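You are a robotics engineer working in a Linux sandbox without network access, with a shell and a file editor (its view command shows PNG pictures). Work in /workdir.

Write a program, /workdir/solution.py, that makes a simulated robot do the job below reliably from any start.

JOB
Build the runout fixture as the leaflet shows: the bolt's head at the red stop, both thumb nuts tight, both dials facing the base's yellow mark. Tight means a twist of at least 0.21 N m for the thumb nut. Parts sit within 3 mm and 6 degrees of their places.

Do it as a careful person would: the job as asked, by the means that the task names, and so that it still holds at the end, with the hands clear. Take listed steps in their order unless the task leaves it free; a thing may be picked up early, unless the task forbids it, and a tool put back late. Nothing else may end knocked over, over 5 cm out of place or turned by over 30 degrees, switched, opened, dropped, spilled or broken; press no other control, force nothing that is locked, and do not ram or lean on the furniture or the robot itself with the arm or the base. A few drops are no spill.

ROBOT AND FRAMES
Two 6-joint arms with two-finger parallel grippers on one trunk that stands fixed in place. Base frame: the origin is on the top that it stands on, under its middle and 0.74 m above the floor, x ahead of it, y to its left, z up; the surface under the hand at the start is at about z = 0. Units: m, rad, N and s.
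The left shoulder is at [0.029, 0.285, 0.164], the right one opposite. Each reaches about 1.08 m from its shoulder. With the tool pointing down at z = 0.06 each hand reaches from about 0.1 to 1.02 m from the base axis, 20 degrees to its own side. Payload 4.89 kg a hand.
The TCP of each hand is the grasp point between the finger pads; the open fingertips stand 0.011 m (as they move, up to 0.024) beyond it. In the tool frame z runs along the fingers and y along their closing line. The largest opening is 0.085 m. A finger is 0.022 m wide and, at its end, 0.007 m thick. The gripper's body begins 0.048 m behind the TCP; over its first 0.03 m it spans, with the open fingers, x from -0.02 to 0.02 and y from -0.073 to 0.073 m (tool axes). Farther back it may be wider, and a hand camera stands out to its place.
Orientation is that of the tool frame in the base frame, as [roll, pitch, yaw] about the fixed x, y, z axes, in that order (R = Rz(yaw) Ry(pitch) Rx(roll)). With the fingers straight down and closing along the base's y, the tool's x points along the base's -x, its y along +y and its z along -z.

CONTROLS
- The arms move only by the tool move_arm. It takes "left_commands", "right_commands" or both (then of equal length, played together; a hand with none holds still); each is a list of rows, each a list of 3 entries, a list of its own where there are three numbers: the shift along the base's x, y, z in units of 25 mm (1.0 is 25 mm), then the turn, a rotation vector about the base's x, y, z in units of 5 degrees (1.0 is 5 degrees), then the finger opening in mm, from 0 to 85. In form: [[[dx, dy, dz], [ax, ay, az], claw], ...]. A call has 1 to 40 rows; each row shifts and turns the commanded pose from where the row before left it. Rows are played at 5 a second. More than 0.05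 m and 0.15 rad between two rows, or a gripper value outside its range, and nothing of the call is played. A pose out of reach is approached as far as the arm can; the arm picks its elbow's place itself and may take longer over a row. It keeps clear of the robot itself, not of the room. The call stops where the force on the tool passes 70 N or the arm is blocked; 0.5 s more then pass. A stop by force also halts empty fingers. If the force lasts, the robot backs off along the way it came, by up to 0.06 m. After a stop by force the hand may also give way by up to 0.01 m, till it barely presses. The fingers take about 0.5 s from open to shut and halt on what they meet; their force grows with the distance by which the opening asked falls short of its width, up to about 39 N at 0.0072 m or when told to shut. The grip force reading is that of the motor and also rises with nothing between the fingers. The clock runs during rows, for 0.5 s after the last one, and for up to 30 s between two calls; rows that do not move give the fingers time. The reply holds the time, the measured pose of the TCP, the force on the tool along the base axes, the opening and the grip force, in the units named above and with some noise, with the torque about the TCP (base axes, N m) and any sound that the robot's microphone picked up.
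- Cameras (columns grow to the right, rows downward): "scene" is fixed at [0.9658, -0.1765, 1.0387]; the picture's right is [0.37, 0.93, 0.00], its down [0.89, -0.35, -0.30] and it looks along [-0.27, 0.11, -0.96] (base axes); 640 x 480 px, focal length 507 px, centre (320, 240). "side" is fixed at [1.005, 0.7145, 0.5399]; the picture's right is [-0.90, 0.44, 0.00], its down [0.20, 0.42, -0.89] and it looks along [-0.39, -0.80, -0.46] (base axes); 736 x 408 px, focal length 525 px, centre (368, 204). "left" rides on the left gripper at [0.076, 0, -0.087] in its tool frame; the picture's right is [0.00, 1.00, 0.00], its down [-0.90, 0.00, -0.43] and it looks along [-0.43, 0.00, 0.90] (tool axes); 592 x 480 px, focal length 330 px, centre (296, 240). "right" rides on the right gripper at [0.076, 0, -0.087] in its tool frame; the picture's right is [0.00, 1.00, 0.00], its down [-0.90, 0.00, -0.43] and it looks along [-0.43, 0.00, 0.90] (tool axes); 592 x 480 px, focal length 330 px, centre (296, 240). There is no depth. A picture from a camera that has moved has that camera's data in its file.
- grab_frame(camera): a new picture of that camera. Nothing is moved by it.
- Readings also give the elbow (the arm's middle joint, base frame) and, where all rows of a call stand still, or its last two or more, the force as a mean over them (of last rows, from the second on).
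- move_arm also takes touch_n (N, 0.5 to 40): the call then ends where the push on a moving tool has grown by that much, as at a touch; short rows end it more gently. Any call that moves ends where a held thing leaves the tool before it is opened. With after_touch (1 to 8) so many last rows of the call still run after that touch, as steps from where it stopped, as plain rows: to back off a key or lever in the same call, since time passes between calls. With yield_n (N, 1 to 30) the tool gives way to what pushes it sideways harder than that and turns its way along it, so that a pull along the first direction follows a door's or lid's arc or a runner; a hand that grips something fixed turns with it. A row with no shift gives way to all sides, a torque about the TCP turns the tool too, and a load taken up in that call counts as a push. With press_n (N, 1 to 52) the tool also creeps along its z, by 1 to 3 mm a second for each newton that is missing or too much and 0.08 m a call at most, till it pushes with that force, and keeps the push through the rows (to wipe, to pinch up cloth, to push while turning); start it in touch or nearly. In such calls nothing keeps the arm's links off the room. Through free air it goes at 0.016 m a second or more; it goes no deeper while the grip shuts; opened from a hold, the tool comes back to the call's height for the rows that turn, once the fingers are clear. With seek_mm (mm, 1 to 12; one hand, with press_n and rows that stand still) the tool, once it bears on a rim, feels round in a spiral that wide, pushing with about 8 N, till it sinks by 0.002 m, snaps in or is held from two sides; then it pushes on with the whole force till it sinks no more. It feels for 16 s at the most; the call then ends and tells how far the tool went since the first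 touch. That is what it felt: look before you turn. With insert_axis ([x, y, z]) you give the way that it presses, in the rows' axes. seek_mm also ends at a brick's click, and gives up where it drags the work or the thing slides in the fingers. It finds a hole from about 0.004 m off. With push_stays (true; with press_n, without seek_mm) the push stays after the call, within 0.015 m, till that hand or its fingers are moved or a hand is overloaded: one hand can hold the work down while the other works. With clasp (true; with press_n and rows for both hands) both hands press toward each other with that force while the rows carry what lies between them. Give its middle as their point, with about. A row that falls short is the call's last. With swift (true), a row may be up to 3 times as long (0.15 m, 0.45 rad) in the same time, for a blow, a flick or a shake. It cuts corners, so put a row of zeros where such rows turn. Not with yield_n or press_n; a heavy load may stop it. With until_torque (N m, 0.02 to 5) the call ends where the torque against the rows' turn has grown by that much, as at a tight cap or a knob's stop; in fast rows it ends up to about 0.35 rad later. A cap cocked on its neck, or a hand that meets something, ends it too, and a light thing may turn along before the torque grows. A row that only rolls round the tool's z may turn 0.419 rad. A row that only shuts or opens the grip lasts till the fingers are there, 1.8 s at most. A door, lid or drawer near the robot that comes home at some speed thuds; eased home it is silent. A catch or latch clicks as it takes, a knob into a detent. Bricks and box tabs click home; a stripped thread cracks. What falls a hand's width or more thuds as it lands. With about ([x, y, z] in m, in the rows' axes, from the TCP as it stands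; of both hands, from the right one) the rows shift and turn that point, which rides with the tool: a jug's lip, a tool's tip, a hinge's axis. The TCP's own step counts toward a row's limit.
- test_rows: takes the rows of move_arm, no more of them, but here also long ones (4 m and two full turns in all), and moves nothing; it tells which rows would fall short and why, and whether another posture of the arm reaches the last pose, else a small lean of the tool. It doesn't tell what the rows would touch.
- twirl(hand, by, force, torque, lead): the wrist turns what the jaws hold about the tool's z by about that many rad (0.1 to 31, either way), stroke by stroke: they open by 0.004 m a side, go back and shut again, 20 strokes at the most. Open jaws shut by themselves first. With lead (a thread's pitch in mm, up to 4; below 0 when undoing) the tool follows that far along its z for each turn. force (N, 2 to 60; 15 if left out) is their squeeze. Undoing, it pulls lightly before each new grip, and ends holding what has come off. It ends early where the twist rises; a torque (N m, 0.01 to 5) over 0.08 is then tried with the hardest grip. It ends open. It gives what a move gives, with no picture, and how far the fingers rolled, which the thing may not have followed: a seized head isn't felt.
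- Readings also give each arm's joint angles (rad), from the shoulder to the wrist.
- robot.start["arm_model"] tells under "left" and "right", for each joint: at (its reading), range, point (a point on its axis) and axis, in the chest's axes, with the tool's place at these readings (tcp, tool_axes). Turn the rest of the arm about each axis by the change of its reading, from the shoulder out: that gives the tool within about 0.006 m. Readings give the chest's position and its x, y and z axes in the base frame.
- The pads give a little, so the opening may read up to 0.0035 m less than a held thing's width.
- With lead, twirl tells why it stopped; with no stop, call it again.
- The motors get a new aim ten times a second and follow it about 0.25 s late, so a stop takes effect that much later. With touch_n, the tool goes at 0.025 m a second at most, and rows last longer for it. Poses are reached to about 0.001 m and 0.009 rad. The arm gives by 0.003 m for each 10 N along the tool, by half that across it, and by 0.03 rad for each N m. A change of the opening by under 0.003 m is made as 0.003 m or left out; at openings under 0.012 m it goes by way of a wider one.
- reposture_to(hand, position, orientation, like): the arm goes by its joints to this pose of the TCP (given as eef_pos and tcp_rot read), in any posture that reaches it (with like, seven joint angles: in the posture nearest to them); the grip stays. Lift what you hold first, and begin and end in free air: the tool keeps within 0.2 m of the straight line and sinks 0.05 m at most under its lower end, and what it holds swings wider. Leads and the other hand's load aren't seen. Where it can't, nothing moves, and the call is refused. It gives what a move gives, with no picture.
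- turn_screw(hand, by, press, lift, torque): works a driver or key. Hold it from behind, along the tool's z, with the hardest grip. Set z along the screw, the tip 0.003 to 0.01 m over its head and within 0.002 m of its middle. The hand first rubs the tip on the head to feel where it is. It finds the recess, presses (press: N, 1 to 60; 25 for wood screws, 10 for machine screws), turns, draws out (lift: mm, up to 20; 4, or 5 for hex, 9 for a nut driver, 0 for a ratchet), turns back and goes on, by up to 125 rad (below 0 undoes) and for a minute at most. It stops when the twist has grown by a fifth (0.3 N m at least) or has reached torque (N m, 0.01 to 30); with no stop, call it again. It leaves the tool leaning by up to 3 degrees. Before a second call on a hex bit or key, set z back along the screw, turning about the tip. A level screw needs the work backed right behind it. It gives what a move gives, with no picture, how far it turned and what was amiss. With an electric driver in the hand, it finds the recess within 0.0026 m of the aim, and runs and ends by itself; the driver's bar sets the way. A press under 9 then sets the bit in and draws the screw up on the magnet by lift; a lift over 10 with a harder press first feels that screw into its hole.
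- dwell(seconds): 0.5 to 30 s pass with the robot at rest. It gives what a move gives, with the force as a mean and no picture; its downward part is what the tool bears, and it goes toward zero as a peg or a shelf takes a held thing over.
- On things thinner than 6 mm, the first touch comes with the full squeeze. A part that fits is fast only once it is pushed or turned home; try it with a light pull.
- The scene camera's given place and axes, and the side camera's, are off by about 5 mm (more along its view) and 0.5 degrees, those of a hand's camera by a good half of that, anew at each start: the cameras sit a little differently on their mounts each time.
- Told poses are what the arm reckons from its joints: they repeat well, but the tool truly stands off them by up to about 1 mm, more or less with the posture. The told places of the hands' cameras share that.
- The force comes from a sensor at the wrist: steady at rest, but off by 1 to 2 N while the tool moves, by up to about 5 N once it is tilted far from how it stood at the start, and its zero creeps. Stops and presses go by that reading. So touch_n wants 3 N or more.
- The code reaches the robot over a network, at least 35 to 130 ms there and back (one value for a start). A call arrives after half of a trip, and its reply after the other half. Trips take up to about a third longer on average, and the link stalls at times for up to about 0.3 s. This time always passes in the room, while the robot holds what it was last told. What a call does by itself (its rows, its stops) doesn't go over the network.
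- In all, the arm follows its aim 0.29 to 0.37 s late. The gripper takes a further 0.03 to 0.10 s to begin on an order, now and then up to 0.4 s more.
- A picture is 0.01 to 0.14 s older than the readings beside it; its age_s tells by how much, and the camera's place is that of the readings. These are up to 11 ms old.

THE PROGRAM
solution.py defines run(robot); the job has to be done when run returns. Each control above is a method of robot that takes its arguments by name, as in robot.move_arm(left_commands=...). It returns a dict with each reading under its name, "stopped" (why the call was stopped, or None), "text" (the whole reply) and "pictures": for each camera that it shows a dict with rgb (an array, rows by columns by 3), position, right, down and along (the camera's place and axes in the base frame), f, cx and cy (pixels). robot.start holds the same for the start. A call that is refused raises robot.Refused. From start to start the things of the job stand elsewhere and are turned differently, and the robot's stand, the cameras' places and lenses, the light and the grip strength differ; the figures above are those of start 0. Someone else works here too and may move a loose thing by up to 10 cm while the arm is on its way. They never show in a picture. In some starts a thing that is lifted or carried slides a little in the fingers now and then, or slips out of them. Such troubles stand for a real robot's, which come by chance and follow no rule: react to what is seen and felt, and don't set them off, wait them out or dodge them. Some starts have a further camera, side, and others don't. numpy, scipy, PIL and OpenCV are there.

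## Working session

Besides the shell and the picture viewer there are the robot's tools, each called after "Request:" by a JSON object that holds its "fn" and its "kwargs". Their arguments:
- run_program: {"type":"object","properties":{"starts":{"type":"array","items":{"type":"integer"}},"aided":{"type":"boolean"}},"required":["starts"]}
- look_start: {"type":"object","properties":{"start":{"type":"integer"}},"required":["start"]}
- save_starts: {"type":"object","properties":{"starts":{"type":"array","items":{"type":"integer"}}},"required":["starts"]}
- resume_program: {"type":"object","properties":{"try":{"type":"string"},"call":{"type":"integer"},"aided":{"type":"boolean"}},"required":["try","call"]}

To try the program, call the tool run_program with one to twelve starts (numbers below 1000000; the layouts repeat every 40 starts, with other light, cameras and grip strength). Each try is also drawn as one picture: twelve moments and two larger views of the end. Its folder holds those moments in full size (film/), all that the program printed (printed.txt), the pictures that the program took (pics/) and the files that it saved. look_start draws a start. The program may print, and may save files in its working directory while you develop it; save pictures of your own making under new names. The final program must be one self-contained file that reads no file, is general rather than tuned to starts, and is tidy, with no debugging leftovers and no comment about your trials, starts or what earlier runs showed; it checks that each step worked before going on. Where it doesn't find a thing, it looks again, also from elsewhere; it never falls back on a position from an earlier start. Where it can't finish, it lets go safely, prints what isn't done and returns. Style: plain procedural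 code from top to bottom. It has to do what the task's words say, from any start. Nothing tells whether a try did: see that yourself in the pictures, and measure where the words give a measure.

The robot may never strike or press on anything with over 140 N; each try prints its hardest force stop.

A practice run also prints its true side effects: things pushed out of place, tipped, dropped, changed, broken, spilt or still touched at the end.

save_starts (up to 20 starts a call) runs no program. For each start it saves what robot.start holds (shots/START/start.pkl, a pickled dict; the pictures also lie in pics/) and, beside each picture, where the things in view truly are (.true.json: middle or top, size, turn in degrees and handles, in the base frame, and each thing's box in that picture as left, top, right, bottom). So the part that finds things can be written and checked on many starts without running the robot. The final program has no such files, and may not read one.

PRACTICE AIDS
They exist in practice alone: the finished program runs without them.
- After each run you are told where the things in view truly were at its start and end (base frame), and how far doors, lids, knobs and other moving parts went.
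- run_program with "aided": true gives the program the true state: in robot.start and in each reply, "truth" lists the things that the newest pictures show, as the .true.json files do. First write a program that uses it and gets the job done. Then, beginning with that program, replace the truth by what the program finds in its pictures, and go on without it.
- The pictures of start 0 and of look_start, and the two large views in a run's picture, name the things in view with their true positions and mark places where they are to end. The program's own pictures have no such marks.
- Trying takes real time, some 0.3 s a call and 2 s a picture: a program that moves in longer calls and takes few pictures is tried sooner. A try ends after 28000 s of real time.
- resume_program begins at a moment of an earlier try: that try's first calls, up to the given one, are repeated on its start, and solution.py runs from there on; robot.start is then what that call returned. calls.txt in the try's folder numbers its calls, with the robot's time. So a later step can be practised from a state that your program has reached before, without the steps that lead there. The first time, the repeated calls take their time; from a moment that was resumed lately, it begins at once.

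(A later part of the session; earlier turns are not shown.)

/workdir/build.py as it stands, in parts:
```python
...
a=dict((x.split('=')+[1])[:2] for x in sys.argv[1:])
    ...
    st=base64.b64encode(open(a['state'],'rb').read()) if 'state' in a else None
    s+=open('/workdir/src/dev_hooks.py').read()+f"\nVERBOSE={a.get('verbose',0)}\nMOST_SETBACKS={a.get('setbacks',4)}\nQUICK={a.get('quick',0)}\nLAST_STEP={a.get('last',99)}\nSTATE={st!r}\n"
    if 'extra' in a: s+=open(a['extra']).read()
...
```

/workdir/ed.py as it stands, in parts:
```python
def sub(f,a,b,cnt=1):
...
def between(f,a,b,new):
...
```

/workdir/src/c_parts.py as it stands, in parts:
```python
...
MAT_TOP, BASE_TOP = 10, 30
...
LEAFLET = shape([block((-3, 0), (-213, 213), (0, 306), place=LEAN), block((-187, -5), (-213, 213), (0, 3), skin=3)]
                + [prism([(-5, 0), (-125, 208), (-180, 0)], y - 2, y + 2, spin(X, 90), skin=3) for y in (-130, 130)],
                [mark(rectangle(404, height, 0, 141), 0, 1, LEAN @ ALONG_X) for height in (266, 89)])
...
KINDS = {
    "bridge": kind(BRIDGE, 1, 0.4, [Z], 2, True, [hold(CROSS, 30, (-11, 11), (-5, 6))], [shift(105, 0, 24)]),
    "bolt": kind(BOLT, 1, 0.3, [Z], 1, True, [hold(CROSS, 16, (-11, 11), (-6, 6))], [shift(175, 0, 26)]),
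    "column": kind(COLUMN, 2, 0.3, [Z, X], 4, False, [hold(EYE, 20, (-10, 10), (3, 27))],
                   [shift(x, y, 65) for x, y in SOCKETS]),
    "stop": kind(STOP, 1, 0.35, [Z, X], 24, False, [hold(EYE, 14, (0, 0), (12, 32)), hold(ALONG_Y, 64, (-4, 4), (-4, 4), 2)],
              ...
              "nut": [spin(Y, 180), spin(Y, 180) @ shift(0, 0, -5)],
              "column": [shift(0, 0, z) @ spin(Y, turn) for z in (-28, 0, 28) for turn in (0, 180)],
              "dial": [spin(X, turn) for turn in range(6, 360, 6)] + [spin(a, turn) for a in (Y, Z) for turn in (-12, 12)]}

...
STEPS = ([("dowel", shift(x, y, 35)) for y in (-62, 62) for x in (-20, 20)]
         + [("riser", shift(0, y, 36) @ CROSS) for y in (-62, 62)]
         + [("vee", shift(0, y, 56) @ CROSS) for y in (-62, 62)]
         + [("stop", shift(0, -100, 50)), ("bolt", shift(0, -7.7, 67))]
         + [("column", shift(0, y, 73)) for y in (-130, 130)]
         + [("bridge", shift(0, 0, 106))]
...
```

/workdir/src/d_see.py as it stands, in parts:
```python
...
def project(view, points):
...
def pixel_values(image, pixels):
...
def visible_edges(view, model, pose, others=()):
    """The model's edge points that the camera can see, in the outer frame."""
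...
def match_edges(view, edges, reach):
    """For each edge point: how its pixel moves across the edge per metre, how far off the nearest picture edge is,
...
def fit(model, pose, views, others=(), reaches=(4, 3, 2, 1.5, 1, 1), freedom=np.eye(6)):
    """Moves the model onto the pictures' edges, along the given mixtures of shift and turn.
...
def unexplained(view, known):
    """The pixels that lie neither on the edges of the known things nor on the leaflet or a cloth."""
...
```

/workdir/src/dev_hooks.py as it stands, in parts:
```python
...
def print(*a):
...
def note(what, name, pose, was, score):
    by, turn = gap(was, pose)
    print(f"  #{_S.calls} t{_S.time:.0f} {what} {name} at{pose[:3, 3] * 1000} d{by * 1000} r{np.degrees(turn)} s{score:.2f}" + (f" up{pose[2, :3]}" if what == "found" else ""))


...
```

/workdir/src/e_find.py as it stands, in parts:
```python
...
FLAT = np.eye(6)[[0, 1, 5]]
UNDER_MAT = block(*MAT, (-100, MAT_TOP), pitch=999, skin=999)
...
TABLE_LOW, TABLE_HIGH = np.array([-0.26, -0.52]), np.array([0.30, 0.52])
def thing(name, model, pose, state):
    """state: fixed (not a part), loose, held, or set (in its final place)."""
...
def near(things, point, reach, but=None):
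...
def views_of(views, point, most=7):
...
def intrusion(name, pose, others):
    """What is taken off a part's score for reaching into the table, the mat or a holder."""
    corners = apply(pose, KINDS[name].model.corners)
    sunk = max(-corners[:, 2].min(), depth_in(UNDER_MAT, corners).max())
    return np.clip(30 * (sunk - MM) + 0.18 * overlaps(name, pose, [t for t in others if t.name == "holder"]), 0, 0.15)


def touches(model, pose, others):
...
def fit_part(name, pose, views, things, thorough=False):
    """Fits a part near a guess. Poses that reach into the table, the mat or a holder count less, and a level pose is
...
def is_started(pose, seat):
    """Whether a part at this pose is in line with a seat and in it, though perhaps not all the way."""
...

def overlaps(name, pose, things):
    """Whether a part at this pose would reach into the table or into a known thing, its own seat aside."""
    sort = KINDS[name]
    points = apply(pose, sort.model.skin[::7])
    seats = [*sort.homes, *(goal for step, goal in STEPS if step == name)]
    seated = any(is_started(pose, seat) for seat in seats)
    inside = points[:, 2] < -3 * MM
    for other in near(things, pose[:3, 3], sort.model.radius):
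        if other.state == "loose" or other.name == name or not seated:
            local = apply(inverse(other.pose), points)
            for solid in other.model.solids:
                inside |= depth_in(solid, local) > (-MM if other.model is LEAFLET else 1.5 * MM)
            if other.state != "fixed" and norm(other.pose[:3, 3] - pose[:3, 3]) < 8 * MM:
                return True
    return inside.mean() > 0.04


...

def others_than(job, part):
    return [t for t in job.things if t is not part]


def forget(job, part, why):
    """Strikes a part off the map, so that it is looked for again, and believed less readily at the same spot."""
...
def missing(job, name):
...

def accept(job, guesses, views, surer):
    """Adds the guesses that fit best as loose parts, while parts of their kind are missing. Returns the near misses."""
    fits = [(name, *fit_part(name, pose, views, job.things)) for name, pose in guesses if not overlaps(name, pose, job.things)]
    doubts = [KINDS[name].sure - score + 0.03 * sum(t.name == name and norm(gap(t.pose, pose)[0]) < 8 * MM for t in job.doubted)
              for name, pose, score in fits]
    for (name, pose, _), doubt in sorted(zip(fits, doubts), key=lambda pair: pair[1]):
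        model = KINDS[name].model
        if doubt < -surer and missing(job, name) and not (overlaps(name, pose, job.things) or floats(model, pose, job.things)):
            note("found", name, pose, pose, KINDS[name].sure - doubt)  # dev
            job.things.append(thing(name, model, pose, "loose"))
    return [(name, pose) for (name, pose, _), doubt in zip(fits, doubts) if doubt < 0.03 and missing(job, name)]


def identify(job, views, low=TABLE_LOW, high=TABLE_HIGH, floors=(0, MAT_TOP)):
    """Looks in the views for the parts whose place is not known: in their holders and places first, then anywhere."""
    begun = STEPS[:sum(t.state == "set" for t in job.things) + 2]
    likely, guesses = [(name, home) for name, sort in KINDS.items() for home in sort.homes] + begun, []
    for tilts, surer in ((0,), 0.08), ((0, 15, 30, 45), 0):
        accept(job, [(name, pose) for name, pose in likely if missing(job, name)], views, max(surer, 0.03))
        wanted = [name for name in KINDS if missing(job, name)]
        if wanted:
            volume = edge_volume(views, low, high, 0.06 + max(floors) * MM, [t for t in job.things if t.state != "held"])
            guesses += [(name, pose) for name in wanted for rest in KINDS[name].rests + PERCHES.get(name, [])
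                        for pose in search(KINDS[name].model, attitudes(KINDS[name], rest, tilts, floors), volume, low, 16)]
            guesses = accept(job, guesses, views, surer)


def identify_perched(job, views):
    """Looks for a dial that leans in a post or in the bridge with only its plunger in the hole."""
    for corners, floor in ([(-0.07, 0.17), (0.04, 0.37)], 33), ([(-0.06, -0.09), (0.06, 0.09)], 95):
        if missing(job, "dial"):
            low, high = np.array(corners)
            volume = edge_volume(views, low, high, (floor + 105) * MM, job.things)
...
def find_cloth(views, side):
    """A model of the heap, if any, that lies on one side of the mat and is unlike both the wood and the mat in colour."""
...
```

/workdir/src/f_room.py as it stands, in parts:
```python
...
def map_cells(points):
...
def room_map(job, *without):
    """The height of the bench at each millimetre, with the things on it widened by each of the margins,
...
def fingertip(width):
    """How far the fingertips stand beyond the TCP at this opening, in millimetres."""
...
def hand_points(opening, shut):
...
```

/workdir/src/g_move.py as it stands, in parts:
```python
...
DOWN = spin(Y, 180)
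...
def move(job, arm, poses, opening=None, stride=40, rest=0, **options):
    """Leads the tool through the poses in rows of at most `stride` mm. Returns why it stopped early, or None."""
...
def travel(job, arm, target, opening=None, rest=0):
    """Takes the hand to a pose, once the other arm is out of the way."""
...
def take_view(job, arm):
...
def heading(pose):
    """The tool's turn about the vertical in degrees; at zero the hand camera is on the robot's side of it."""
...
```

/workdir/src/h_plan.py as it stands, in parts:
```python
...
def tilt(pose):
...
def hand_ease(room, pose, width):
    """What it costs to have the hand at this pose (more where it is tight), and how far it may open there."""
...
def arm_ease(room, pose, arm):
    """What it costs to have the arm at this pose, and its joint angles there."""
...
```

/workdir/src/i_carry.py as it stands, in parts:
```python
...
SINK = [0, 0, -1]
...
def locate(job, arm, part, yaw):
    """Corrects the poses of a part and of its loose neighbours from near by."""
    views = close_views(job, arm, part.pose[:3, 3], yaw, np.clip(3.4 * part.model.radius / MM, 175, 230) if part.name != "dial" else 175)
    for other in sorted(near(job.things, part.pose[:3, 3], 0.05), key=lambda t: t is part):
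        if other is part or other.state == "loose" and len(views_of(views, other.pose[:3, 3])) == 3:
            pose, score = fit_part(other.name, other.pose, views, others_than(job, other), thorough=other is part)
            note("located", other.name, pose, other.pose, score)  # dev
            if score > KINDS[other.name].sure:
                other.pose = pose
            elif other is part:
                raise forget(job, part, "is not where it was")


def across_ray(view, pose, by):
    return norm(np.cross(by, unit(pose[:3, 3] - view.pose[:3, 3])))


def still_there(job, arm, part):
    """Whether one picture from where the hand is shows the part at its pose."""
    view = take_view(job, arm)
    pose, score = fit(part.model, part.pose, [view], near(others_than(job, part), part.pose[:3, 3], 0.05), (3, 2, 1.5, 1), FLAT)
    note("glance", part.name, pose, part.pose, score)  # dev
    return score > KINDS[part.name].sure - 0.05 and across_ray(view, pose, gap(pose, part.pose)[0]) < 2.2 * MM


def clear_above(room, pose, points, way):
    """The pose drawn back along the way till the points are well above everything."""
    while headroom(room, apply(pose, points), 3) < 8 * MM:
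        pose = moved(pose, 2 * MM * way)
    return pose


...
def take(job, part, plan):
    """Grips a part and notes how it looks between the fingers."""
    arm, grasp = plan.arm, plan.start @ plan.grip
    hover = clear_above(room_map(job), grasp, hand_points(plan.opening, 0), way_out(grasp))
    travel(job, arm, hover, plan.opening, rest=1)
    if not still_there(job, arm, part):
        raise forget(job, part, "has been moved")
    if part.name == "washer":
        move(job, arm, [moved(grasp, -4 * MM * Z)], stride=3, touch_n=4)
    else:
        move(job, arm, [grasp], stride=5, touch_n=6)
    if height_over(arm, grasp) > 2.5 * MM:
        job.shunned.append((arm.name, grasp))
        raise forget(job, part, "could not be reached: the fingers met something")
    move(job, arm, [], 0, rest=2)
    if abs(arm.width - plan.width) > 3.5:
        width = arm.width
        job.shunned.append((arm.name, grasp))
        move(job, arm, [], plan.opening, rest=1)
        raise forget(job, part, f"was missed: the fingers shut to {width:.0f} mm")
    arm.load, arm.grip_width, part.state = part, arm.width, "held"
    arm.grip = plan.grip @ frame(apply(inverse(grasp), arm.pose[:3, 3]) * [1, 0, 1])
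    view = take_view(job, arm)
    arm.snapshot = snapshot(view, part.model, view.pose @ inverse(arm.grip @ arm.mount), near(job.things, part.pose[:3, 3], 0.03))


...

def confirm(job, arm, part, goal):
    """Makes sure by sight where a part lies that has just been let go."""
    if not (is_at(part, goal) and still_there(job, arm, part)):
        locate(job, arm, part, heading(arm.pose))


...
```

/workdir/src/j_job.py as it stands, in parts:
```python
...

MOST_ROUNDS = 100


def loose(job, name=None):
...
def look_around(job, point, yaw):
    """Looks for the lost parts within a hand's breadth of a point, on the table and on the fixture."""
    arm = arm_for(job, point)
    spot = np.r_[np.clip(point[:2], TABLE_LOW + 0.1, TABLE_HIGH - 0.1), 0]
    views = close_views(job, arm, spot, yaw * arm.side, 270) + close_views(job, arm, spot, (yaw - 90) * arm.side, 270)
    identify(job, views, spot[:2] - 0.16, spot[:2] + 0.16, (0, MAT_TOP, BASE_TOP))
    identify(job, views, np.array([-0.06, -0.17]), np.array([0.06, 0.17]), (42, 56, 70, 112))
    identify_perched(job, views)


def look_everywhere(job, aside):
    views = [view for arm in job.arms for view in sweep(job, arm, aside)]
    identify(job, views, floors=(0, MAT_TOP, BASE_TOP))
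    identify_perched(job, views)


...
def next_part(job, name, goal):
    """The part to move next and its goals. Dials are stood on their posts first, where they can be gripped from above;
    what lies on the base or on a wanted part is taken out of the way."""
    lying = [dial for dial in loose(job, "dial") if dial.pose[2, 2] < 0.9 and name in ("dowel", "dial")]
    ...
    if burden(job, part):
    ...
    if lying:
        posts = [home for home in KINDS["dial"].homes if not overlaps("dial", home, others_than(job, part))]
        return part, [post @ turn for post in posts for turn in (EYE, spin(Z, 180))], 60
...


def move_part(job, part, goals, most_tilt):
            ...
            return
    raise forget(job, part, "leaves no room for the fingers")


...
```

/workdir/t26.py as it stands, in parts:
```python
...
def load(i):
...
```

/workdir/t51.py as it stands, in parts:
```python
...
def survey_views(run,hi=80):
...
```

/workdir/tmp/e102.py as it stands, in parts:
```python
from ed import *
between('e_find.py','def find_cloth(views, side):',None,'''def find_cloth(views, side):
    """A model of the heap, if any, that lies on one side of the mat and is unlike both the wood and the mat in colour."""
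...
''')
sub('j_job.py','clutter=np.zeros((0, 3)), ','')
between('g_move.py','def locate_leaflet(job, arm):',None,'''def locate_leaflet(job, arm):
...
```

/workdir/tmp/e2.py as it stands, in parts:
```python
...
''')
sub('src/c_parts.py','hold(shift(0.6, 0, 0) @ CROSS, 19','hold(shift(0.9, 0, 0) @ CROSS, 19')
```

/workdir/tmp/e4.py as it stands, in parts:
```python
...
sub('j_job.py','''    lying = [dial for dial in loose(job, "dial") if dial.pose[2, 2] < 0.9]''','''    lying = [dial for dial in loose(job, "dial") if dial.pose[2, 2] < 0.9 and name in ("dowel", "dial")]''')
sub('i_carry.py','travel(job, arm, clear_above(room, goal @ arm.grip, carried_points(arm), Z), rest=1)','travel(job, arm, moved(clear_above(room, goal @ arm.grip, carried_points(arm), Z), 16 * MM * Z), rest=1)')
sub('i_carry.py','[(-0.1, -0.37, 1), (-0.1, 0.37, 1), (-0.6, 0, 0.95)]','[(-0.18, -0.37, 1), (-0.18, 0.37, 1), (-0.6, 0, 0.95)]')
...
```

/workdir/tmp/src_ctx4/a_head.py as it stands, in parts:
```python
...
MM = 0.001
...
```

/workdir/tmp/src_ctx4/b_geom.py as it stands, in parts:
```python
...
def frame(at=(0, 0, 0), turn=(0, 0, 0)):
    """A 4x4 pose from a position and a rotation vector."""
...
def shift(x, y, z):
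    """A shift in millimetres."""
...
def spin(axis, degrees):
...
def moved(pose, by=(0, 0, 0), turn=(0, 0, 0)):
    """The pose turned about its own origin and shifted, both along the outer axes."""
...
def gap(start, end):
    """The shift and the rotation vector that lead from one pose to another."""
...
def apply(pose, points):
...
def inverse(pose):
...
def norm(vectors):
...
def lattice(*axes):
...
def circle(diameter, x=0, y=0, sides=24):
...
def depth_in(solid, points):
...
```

```bash
cd /workdir; pkill -f t67.py; cat > tmp/e103.py <<'EOF'
from ed import *
sub('c_parts.py','''for z in (-28, 0, 28) for turn in (0, 180)],''','''for z in (-28, 0, 28) for turn in (0, 180)]
              + [shift(0, 0, -55) @ spin(axis, 9) @ shift(0, 0, 55) for axis in (X, Y, -X, -Y)],''')
sub('e_find.py','''0.18 * overlaps(name, pose, [t for t in others if t.name == "holder"]), 0, 0.15)''','''0.18 * (overlap(name, pose, [t for t in others if t.name == "holder"]) > 0.04), 0, 0.15)''')
between('e_find.py','def overlaps(name, pose, things):','def others_than','''def is_seated(name, pose):
    """Whether a part's lower end is in one of its holders or final places."""
    ends = np.outer([bound(KINDS[name].model.corners[:, 2]) for bound in (min, max)], Z)
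    foot = frame(min(apply(pose, ends), key=lambda end: end[2]))
    seats = [*KINDS[name].homes, *(goal for step, goal in STEPS if step == name)]
    return any(is_started(foot, frame(apply(seat, ends[0]))) for seat in seats)


def overlap(name, pose, things):
    """The share of a part at this pose that would lie in the table or in known things, its own seat aside."""
    model, seated = KINDS[name].model, is_seated(name, pose)
    points = apply(pose, model.skin[::7])
    inside = points[:, 2] < -3 * MM
    for other in near(things, pose[:3, 3], model.radius):
        if other.state == "loose" or other.name == name or not seated:
            local = apply(inverse(other.pose), points)
            for solid in other.model.solids:
                inside |= depth_in(solid, local) > (-MM if solid is LEAFLET.solids[0] else 1.5 * MM)
            if other.state != "fixed" and norm(other.pose[:3, 3] - pose[:3, 3]) < 8 * MM:
                return 1
    return inside.mean()


def borrowed(name, pose, views, things):
    """How much of a part's score, beyond the usual, comes from edges that belong to known things."""
    model, worths = KINDS[name].model, [np.zeros(10)]
    for view in [] if is_seated(name, pose) else views_of(views, pose[:3, 3]):
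        edges = visible_edges(view, model, pose, near(things, pose[:3, 3], model.radius + 0.04))
        if len(edges):
            worths.append(match_edges(view, edges, 1)[2] * ~pixel_values(unexplained(view, things), project(view, edges[:, :3])))
    return max(0, np.concatenate(worths).mean() - 0.1)


def oddness(name, pose, views, things):
    """What is taken off the score of a new find that floats, reaches into known things or borrows their edges."""
    model, share = KINDS[name].model, overlap(name, pose, things)
    lowest = min(apply(pose, model.corners), key=lambda corner: corner[2])
    air = lowest[2] - MAT_TOP * MM * (depth_in(UNDER_MAT, lowest * [1, 1, 0]) > -5 * MM)
    if share > 0.25:
        return 1
    floats = air > 6 * MM and not touches(model, pose, near(things, pose[:3, 3], model.radius))
    return 0.1 * (share > 0.04) + 12 * air * floats + borrowed(name, pose, views, things)


''')
between('e_find.py','def accept(job, guesses, views, surer):','def identify(job','''def accept(job, guesses, views, surer):
    """Adds the guesses that fit best as loose parts, while parts of their kind are missing. Returns the near misses."""
    fits = [(name, *fit_part(name, pose, views, job.things)) for name, pose in guesses if overlap(name, pose, job.things) < 0.3]
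    fits = [Record(name=name, pose=pose, odd=0, doubt=KINDS[name].sure - score
                   + 0.03 * sum(t.name == name and norm(gap(t.pose, pose)[0]) < 8 * MM for t in job.doubted))
            for name, pose, score in fits]
    while fits:
        best = min(fits, key=lambda each: each.doubt + each.odd)
        if best.doubt + best.odd > -surer:
            break
        odd = oddness(best.name, best.pose, views, job.things)
        if odd <= best.odd:
            note(f"found (odd {odd:.2f})", best.name, best.pose, best.pose, KINDS[best.name].sure - best.doubt)  # dev
            job.things.append(thing(best.name, KINDS[best.name].model, best.pose, "loose"))
            fits = [each for each in fits if each is not best and missing(job, each.name)]
        best.odd = odd
    return [(each.name, each.pose) for each in fits if each.doubt < 0.03]


def refit(job, part, views, thorough=False):
    """Corrects a part's pose if the views show it clearly. Returns by how much its score is better than it must be."""
    others = others_than(job, part)
    pose, score = fit_part(part.name, part.pose, views, others, thorough)
    note("located", part.name, pose, part.pose, score)  # dev
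    if norm(gap(pose, part.pose)[0]) > 2 * MM:
        score -= borrowed(part.name, pose, views, others)
    if score > KINDS[part.name].sure:
        part.pose = pose
    return score - KINDS[part.name].sure


''')
sub('dev_hooks.py','if what == "found" else','if what.startswith("found") else')
sub('j_job.py','''if not overlaps("dial", home, others_than(job, part))]''','''if overlap("dial", home, others_than(job, part)) < 0.04]''')
between('i_carry.py','''    for other in sorted(near(job.things, part.pose[:3, 3], 0.05), key=lambda t: t is part):''','def across_ray','''    for other in near(job.things, part.pose[:3, 3], 0.05, part):
        if other.state == "loose" and len(views_of(views, other.pose[:3, 3])) == 3:
            refit(job, other, views)
    if refit(job, part, views, thorough=True) <= 0:
        raise forget(job, part, "is not where it was")


''')
between('i_carry.py','def still_there(job, arm, part):','def clear_above','''def still_there(job, arm, part, if_hidden):
    """Whether one picture from where the hand is shows the part at its pose."""
    view, others = take_view(job, arm), near(others_than(job, part), part.pose[:3, 3], 0.12)
    pose, score = fit(part.model, part.pose, [view], others, (3, 2, 1.5, 1), FLAT)
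    note("glance", part.name, pose, part.pose, score)  # dev
    if len(visible_edges(view, part.model, part.pose, others)) < 0.35 * len(visible_edges(view, part.model, part.pose)):
        return if_hidden
    return score > KINDS[part.name].sure - 0.05 and across_ray(view, pose, gap(pose, part.pose)[0]) < 2.2 * MM


''')
sub('i_carry.py','''    if not still_there(job, arm, part):
        raise forget''','''    if not still_there(job, arm, part, if_hidden=True):
        job.shunned.append((arm.name, grasp))
        raise forget''')
sub('i_carry.py','still_there(job, arm, part)):','still_there(job, arm, part, if_hidden=False)):')
sub('j_job.py','''    identify(job, views, spot[:2] - 0.16, spot[:2] + 0.16, (0, MAT_TOP, BASE_TOP))
''','''    for other in near(loose(job), spot, 0.1):
        if len(views_of(views, other.pose[:3, 3])) > 3 and refit(job, other, views) < -0.08:
            job.things = others_than(job, other)
    identify(job, views, spot[:2] - 0.16, spot[:2] + 0.16, FLOORS)
''')
sub('j_job.py','identify(job, views, floors=(0, MAT_TOP, BASE_TOP))','identify(job, views, floors=FLOORS)')
sub('j_job.py','MOST_ROUNDS = 100\n','MOST_ROUNDS = 100\nFLOORS = (0, MAT_TOP, 20, BASE_TOP)\n')
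sub('j_job.py','''    raise forget(job, part, "leaves no room for the fingers")
''','''    drag(job, part)
''')
sub('i_carry.py','''def confirm(job, arm, part, goal):''','''def drag(job, part):
    """Draws a part that cannot be gripped a little way toward free room, under the shut fingertips."""
    room, points = room_map(job, part), apply(part.pose, part.model.skin)
    top = points[np.argmax(points[:, 2] - 0.7 * norm(points[:, :2] - part.pose[:2, 3]))]
    ways = [way for way in np.c_[circle(0.08), np.zeros(24)] if (TABLE_LOW + 0.06 < (top + way)[:2]).all() and (top + way)[0] < 0.23]
    ways.sort(key=lambda way: sum((points[:, 2] < room.heights[margin][map_cells(points + share * way)] - 2 * MM).mean()
                                  for margin in MARGINS for share in (0.3, 0.6, 1)))
    hands = [frame(top) @ spin(Z, yaw) @ spin(Y, lean) @ DOWN @ shift(0, 0, -fingertip(0) - 0.2 * abs(lean))
             for lean, yaw in lattice((0, 20, -20, 40, -40), range(0, 360, 30))]
    costs = [(tilt(hand) / 30 + sum(hand_ease(room, pose, 0)[0] + arm_ease(room, pose, arm)[0] for pose in (hand, moved(hand, way))), arm, hand, way)
             for way in ways[:1] for hand in hands for arm in job.arms]
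    cost, arm, hand, way = min(costs, key=lambda option: option[0], default=(np.inf,) * 4)
    if cost > 6:
        raise forget(job, part, "leaves no room for the fingers")
    print("drag", part.name, arm.name, cost, way * 1000, tilt(hand))  # dev
    locate(job, arm, part, heading(hand))
    if norm(apply(part.pose, part.model.skin) - top).min() < 2 * MM:
        job.shunned.append((arm.name, hand))
        travel(job, arm, clear_above(room_map(job), moved(hand, 10 * MM * Z), hand_points(0, 0), Z), 0)
        move(job, arm, [moved(hand, -4 * MM * Z)], stride=3, touch_n=4)
        move(job, arm, [moved(arm.pose, way)], stride=3, press_n=6, insert_axis=SINK)
        move(job, arm, [moved(arm.pose, 30 * MM * Z)], stride=10)
        part.pose = moved(part.pose, way)
        locate(job, arm, part, heading(hand))


def confirm(job, arm, part, goal):''')
EOF
PYTHONPATH=. python tmp/e103.py; grep -n "overlaps\|floats(" src/*.py t30.py t57.py; cat > t68.py <<'EOF'
"""t68.py run stateN: adds cloths to an old state -> tmp/state.pkl"""
from t51 import *
run,st=sys.argv[1:3]
job,V=survey_views(run)
s=pickle.load(open(f'runs/{run}/state{st}.pkl','rb'))
s['cloths']=[find_cloth([v for v in V if v.d.arm==a.name],a.side).skin.astype(np.float16) for a in job.arms]
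pickle.dump(s,open('tmp/state.pkl','wb')); print([len(c) for c in s['cloths']])
EOF
python t68.py 026_start16 98; python build.py state=tmp/state.pkl quick=1 last=1 verbose=1 setbacks=3
```

```text
[7183, 5515]
2007 lines
```

Request:
{"fn": "resume_program", "kwargs": {"try": "026_start16", "call": 98, "aided": true}}

```text
start 16: the program ran to its end; ended at 320 s after 82 calls; force stops 0; side effects: none; picture: runs/027_start16/film.png
truly, at the start (base frame, m): dowel pin middle [0.382, -0.401, 0.027], turned 42.0 degrees; dowel pin middle [0.489, -0.482, 0.017], turned 7.0 degrees; dowel pin middle [0.49, -0.233, 0.027], turned -74.0 degrees; dowel pin middle [0.435, -0.327, 0.027], turned 89.0 degrees; riser block middle [0.613, -0.237, 0.016], turned -84.0 degrees; vee block middle [0.557, -0.484, 0.02], turned 139.0 degrees; riser block middle [0.485, -0.362, 0.016], turned 90.0 degrees; vee block middle [0.436, -0.474, 0.021], turned -159.0 degrees; end stop middle [0.39, -0.362, 0.042], turned 90.0 degrees; long test bolt middle [0.6, -0.1, 0.026], turned 180.0 degrees; gauge bridge middle [0.53, -0.1, 0.024], turned 90.0 degrees; square column middle [0.595, 0.097, 0.065], turned 90.0 degrees; thick washer middle [0.595, 0.165, 0.02], turned 90.0 degrees; square column middle [0.525, 0.097, 0.065], turned 90.0 degrees; thick washer middle [0.525, 0.165, 0.02], turned 90.0 degrees; dial gauge middle [0.384, 0.344, 0.011], turned 148.0 degrees
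truly, at the end (base frame, m): dowel pin middle [0.382, -0.401, 0.027], turned 42.0 degrees; dowel pin middle [0.489, -0.482, 0.017], turned 7.0 degrees; dowel pin middle [0.405, -0.162, 0.035], turned -81.0 degrees; dowel pin middle [0.435, -0.327, 0.027], turned 89.0 degrees; riser block middle [0.613, -0.237, 0.016], turned -84.0 degrees; vee block middle [0.557, -0.484, 0.02], turned 139.0 degrees; riser block middle [0.485, -0.362, 0.016], turned 90.0 degrees; vee block middle [0.436, -0.474, 0.021], turned -159.0 degrees; end stop middle [0.39, -0.362, 0.042], turned 90.0 degrees; long test bolt middle [0.6, -0.1, 0.026], turned 180.0 degrees; gauge bridge middle [0.53, -0.1, 0.024], turned 90.0 degrees; square column middle [0.595, 0.097, 0.065], turned 90.0 degrees; thick washer middle [0.595, 0.165, 0.02], turned 90.0 degrees; square column middle [0.525, 0.097, 0.065], turned 90.0 degrees; thick washer middle [0.525, 0.165, 0.02], turned 90.0 degrees; dial gauge middle [0.41, 0.215, 0.065], turned 0.0 degrees
Not fitted: dowel, dowel, dowel, riser, riser, vee, vee, stop, bolt, column, column, bridge, washer, washer, nut, nut, dial, dial.
END call 180 t320 cpu38 setbacks 0 mem 255 cores 2
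```

```bash
cd /workdir && ls runs | tail -8 && cat runs/027_start16/log.txt | tail -60; wc -l src/*.py
```

```text
026_start27
026_start28
026_start29
026_start30
026_start31
026_start32
026_start33
027_start16
  #141 t257 pressed dial at[-12.2 334.6  84.6] d[2.9 0.2 1.1] r[ 0.1  0.2 -0.3] s0.00
  #142 t258 l n1 {} at[-12.1 334.6  84.7] err[ 0.1 -0.   0.1] F[ 0.1 -2.3 -0.6] T[38.  1.  6.] g34.0 w51.6  
  #143 t259 l n2 {} at[-12.1 334.6  84.7] err[ 0.1 -0.   0.1] F[ 0.2 -2.3  0.8] T[35.  2.  3.] g0.1 w70.0  
  #144 t262 l n7 {} at[-15.8 335.3 148.2] err[-0.2  0.6 -0.3] F[-0.1 -2.6 -0.5] T[22.  0.  4.] g0.0 w70.0  
  #145 t265 l n14 {} at[-76.1 269.5 173.9] err[0.  0.3 0. ] F[ 1.   0.3 -0.1] T[-5. 13.  0.] g0.1 w84.8  
  #147 t267 l n5 {} at[ 54.2 268.8 173.1] err[ 0.8  0.2 -0.8] F[-0.3 -0.3  0.4] T[ 3. -4.  1.] g0.1 w84.8  
  #149 t269 l n4 {} at[-11.1 342.7 164.3] err[-0.   0.3 -0.8] F[-0.2 -0.6  0.6] T[ 9. -3.  0.] g0.1 w84.8  
  #150 t269 located dial at[-13.2 225.4  81. ] d[1.2 0.2 0. ] r[-0.   0.1  0.4] s0.46
  #150 t269 located dial at[-12.8 315.4  81. ] d[-0.7  0.2 -1.2] r[-0.1 -0.2  0.6] s0.43
CHECKPOINT call 150 done 0 t269 cpu35 missing []
  #151 t277 l n22 {} at[-123.1  411.8  619.9] err[-0.4  0.9 -0.2] F[-0.4  0.1 -0.3] T[-1. -6. -1.] g0.0 w84.8  
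  #152 t281 r n16 {} at[ 105.4 -200.2  114.6] err[-0.2  0.2 -0. ] F[-0.1 -0.1  0.7] T[ 3. -1.  1.] g0.0 w85.3  
  #154 t283 r n5 {} at[109.5 -70.7 114.7] err[-0.7  0.3  0.1] F[-0.1 -0.1  0.3] T[ 4.  0. -1.] g0.1 w85.3  
  #156 t285 r n4 {} at[  33.8 -133.2  106.2] err[-0.6 -0.1  0.3] F[-0.1  0.   0.9] T[ 2. -2. -1.] g0.1 w85.3  
  #157 t285 located dowel at[  65.2 -133.1   27. ] d[0.2 0.  0. ] r[-0.   0.  24.4] s0.56
plan dowel right True 0.4 0.0 0.0 12 28 28 [ 0.  0. 21.]
  #158 t288 r n5 {} at[  65.3 -133.6   78.2] err[ 0.2 -0.5  0.2] F[ 0.  -0.2  0.6] T[4. 1. 2.] g0.1 w28.4  
  #159 t288 glance dowel at[  65.5 -133.    27. ] d[0.4 0.1 0. ] r[ 0.  -0.  -3.2] s0.50
  #160 t290 r n7 {'touch_n': 6} at[  65.1 -133.6   48.5] err[-0.  -0.5  0.5] F[-0.7 -0.4  1. ] T[  7. -10.   1.] g0.1 w28.4  
  #161 t292 r n2 {} at[  65.1 -133.6   48. ] err[-0.  -0.4 -0.1] F[-0.4  0.   0.9] T[ 0. -7.  1.] g35.6 w12.0  
  #163 t293 r n4 {} at[  64.7 -133.6   73.2] err[-0.4 -0.3  0.1] F[0.2 0.1 0.1] T[-2.  2. -1.] g36.4 w12.0  
  #164 t296 r n8 {} at[-20.5 -61.9  92.2] err[-0.4  0.1  0.2] F[ 0.   0.  -0.1] T[-1. -1.  0.] g35.5 w12.0  
  #165 t296 slide dowel at[-0.1  0.  21. ] d[0. 0. 0.] r[0. 0. 0.] s0.49
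  #166 t299 r n10 {'touch_n': 4} at[-19.6 -61.8  60.3] err[0.5 0.2 7.3] F[ 2.3  1.1 -6.5] T[  1. -13.   0.] g35.5 w12.0 stopped in row 10 (right hand): the force on the tool changed by as much as was asked; the commanded pose now lies on the row's line, as far along as the tool got 
  #166 t299 lowered dowel at[-19.6 -61.8  60.3] d[0.5 0.2 4.3] r[0.1 0.1 0. ] s0.00
  #167 t301 r n8 {'press_n': 16, 'yield_n': 1.5, 'insert_axis': [0, 0, -1]} at[-19.7 -61.6  56. ] err[-0.1  0.2 -4.3] F[-1.8 -0.5 14.2] T[ 1. -4.  0.] g36.3 w12.0  
  #167 t301 pressed dowel at[-19.7 -61.6  56. ] d[0.4 0.4 0. ] r[-0.   0.2  0. ] s0.00
  #168 t302 r n1 {} at[-19.6 -61.6  56. ] err[ 0.1 -0.  -0. ] F[2.9 1.5 0.2] T[  6. -22.   1.] g35.8 w12.0  
  #169 t303 r n2 {} at[-20.3 -62.1  55.8] err[-0.6 -0.5 -0.2] F[-0.3 -0.3  0.8] T[ 3. -5.  1.] g0.0 w27.6  
  #170 t305 r n4 {} at[-20.5 -62.3  86.1] err[-0.7 -0.6  0.1] F[-0.3  0.   0.4] T[ 0. -4.  0.] g0.0 w27.6  
  #171 t306 r n2 {} at[-20.5 -62.3  86.1] err[-0.5 -0.3 -0. ] F[-0.2  0.1  0.3] T[-1. -4.  0.] g28.7 w0.0  
  #172 t308 r n3 {'touch_n': 4} at[-20.7 -62.2  76.7] err[-0.7 -0.2  0.5] F[-0.2  0.4  1. ] T[-7. -7. -1.] g28.7 w0.0  
  #173 t310 r n7 {'press_n': 20, 'yield_n': 1.5} at[-20.9 -62.3  76.4] err[-0.8 -0.3  0.1] F[-3.2 -0.6 21.7] T[-4. -2.  0.] g25.7 w0.0  
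  #173 t310 pushed dowel at[-20.9 -62.3  76.4] d[-0.9 -0.3  0.2] r[-0. -0.  0.] s20.00
  #174 t312 r n7 {'press_n': 28, 'yield_n': 1.5} at[-21.1 -62.3  76.4] err[-0.2  0.   9.1] F[-2.3 -0.2 29.2] T[-4. -3. -2.] g26.1 w0.0  
  #174 t312 pushed dowel at[-21.1 -62.3  76.4] d[-1.1 -0.3  0.2] r[-0.  -0.2  0. ] s28.00
  #175 t313 r n4 {} at[-23.2 -63.2  92.7] err[-2.1 -0.9  1.3] F[-0.1  0.   0.5] T[ 0. -3. -2.] g0.1 w28.1  
  #176 t313 glance dowel at[-19.5 -61.9  35.2] d[0.5 0.1 0. ] r[ 0.   0.  -1.1] s0.48
CHECKPOINT call 176 done 1 t313 cpu38 missing []
  #177 t316 r n7 {} at[-23.3 -63.  163.4] err[-1.8 -0.5  1.7] F[0.  0.  0.3] T[1. 0. 0.] g0.0 w28.1  
  #178 t319 r n13 {} at[-126.5 -210.4  621.6] err[-1.3 -0.7  1.1] F[-0.2 -0.1  0.5] T[ 1. -4. -2.] g0.2 w28.1  
  #179 t320 l n1 {} at[-122.8  412.   619.7] err[-0.1  1.1 -0.4] F[-0.3 -0.2  0.2] T[ 1. -5.  0.] g0.0 w84.8  
TRUE dowel pin [ -43.1 -300.7   27.5] 0 42
TRUE dowel pin [  63.9 -381.7   17.5] 0 7
TRUE dowel pin [-20.2 -61.7  35.5] 0 -81
TRUE dowel pin [   9.8 -226.7   27.5] 0 89
TRUE riser block [ 187.8 -136.7   16.5] 0 -84
TRUE vee block [ 131.9 -383.7   20.5] 10 139
TRUE riser block [  59.9 -261.7   16.5] 0 90
TRUE vee block [  10.9 -373.7   21.5] 12 -159
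TRUE end stop [ -35.1 -261.7   42.5] 0 90
TRUE long test bolt [174.8   0.3  26.5] 90 180
TRUE gauge bridge [104.8   0.3  24.5] 0 90
TRUE square column [169.8 197.3  65.5] 0 90
TRUE thick washer [169.7 265.3  20.5] 0 90
TRUE square column [ 99.8 197.3  65.5] 0 90
TRUE thick washer [ 99.7 265.3  20.5] 0 90
TRUE dial gauge [-15.3 315.3  65.5] 0 0
Not fitted: dowel, dowel, dowel, riser, riser, vee, vee, stop, bolt, column, column, bridge, washer, washer, nut, nut, dial, dial.
END call 180 t320 cpu38 setbacks 0 mem 255 cores 2
    27 src/a_head.py
   146 src/b_geom.py
   119 src/c_parts.py
   221 src/d_see.py
    35 src/dev_collect.py
   134 src/dev_hooks.py
   291 src/e_find.py
   116 src/f_room.py
   230 src/g_move.py
   151 src/h_plan.py
   311 src/i_carry.py
   255 src/j_job.py
  2036 total
```

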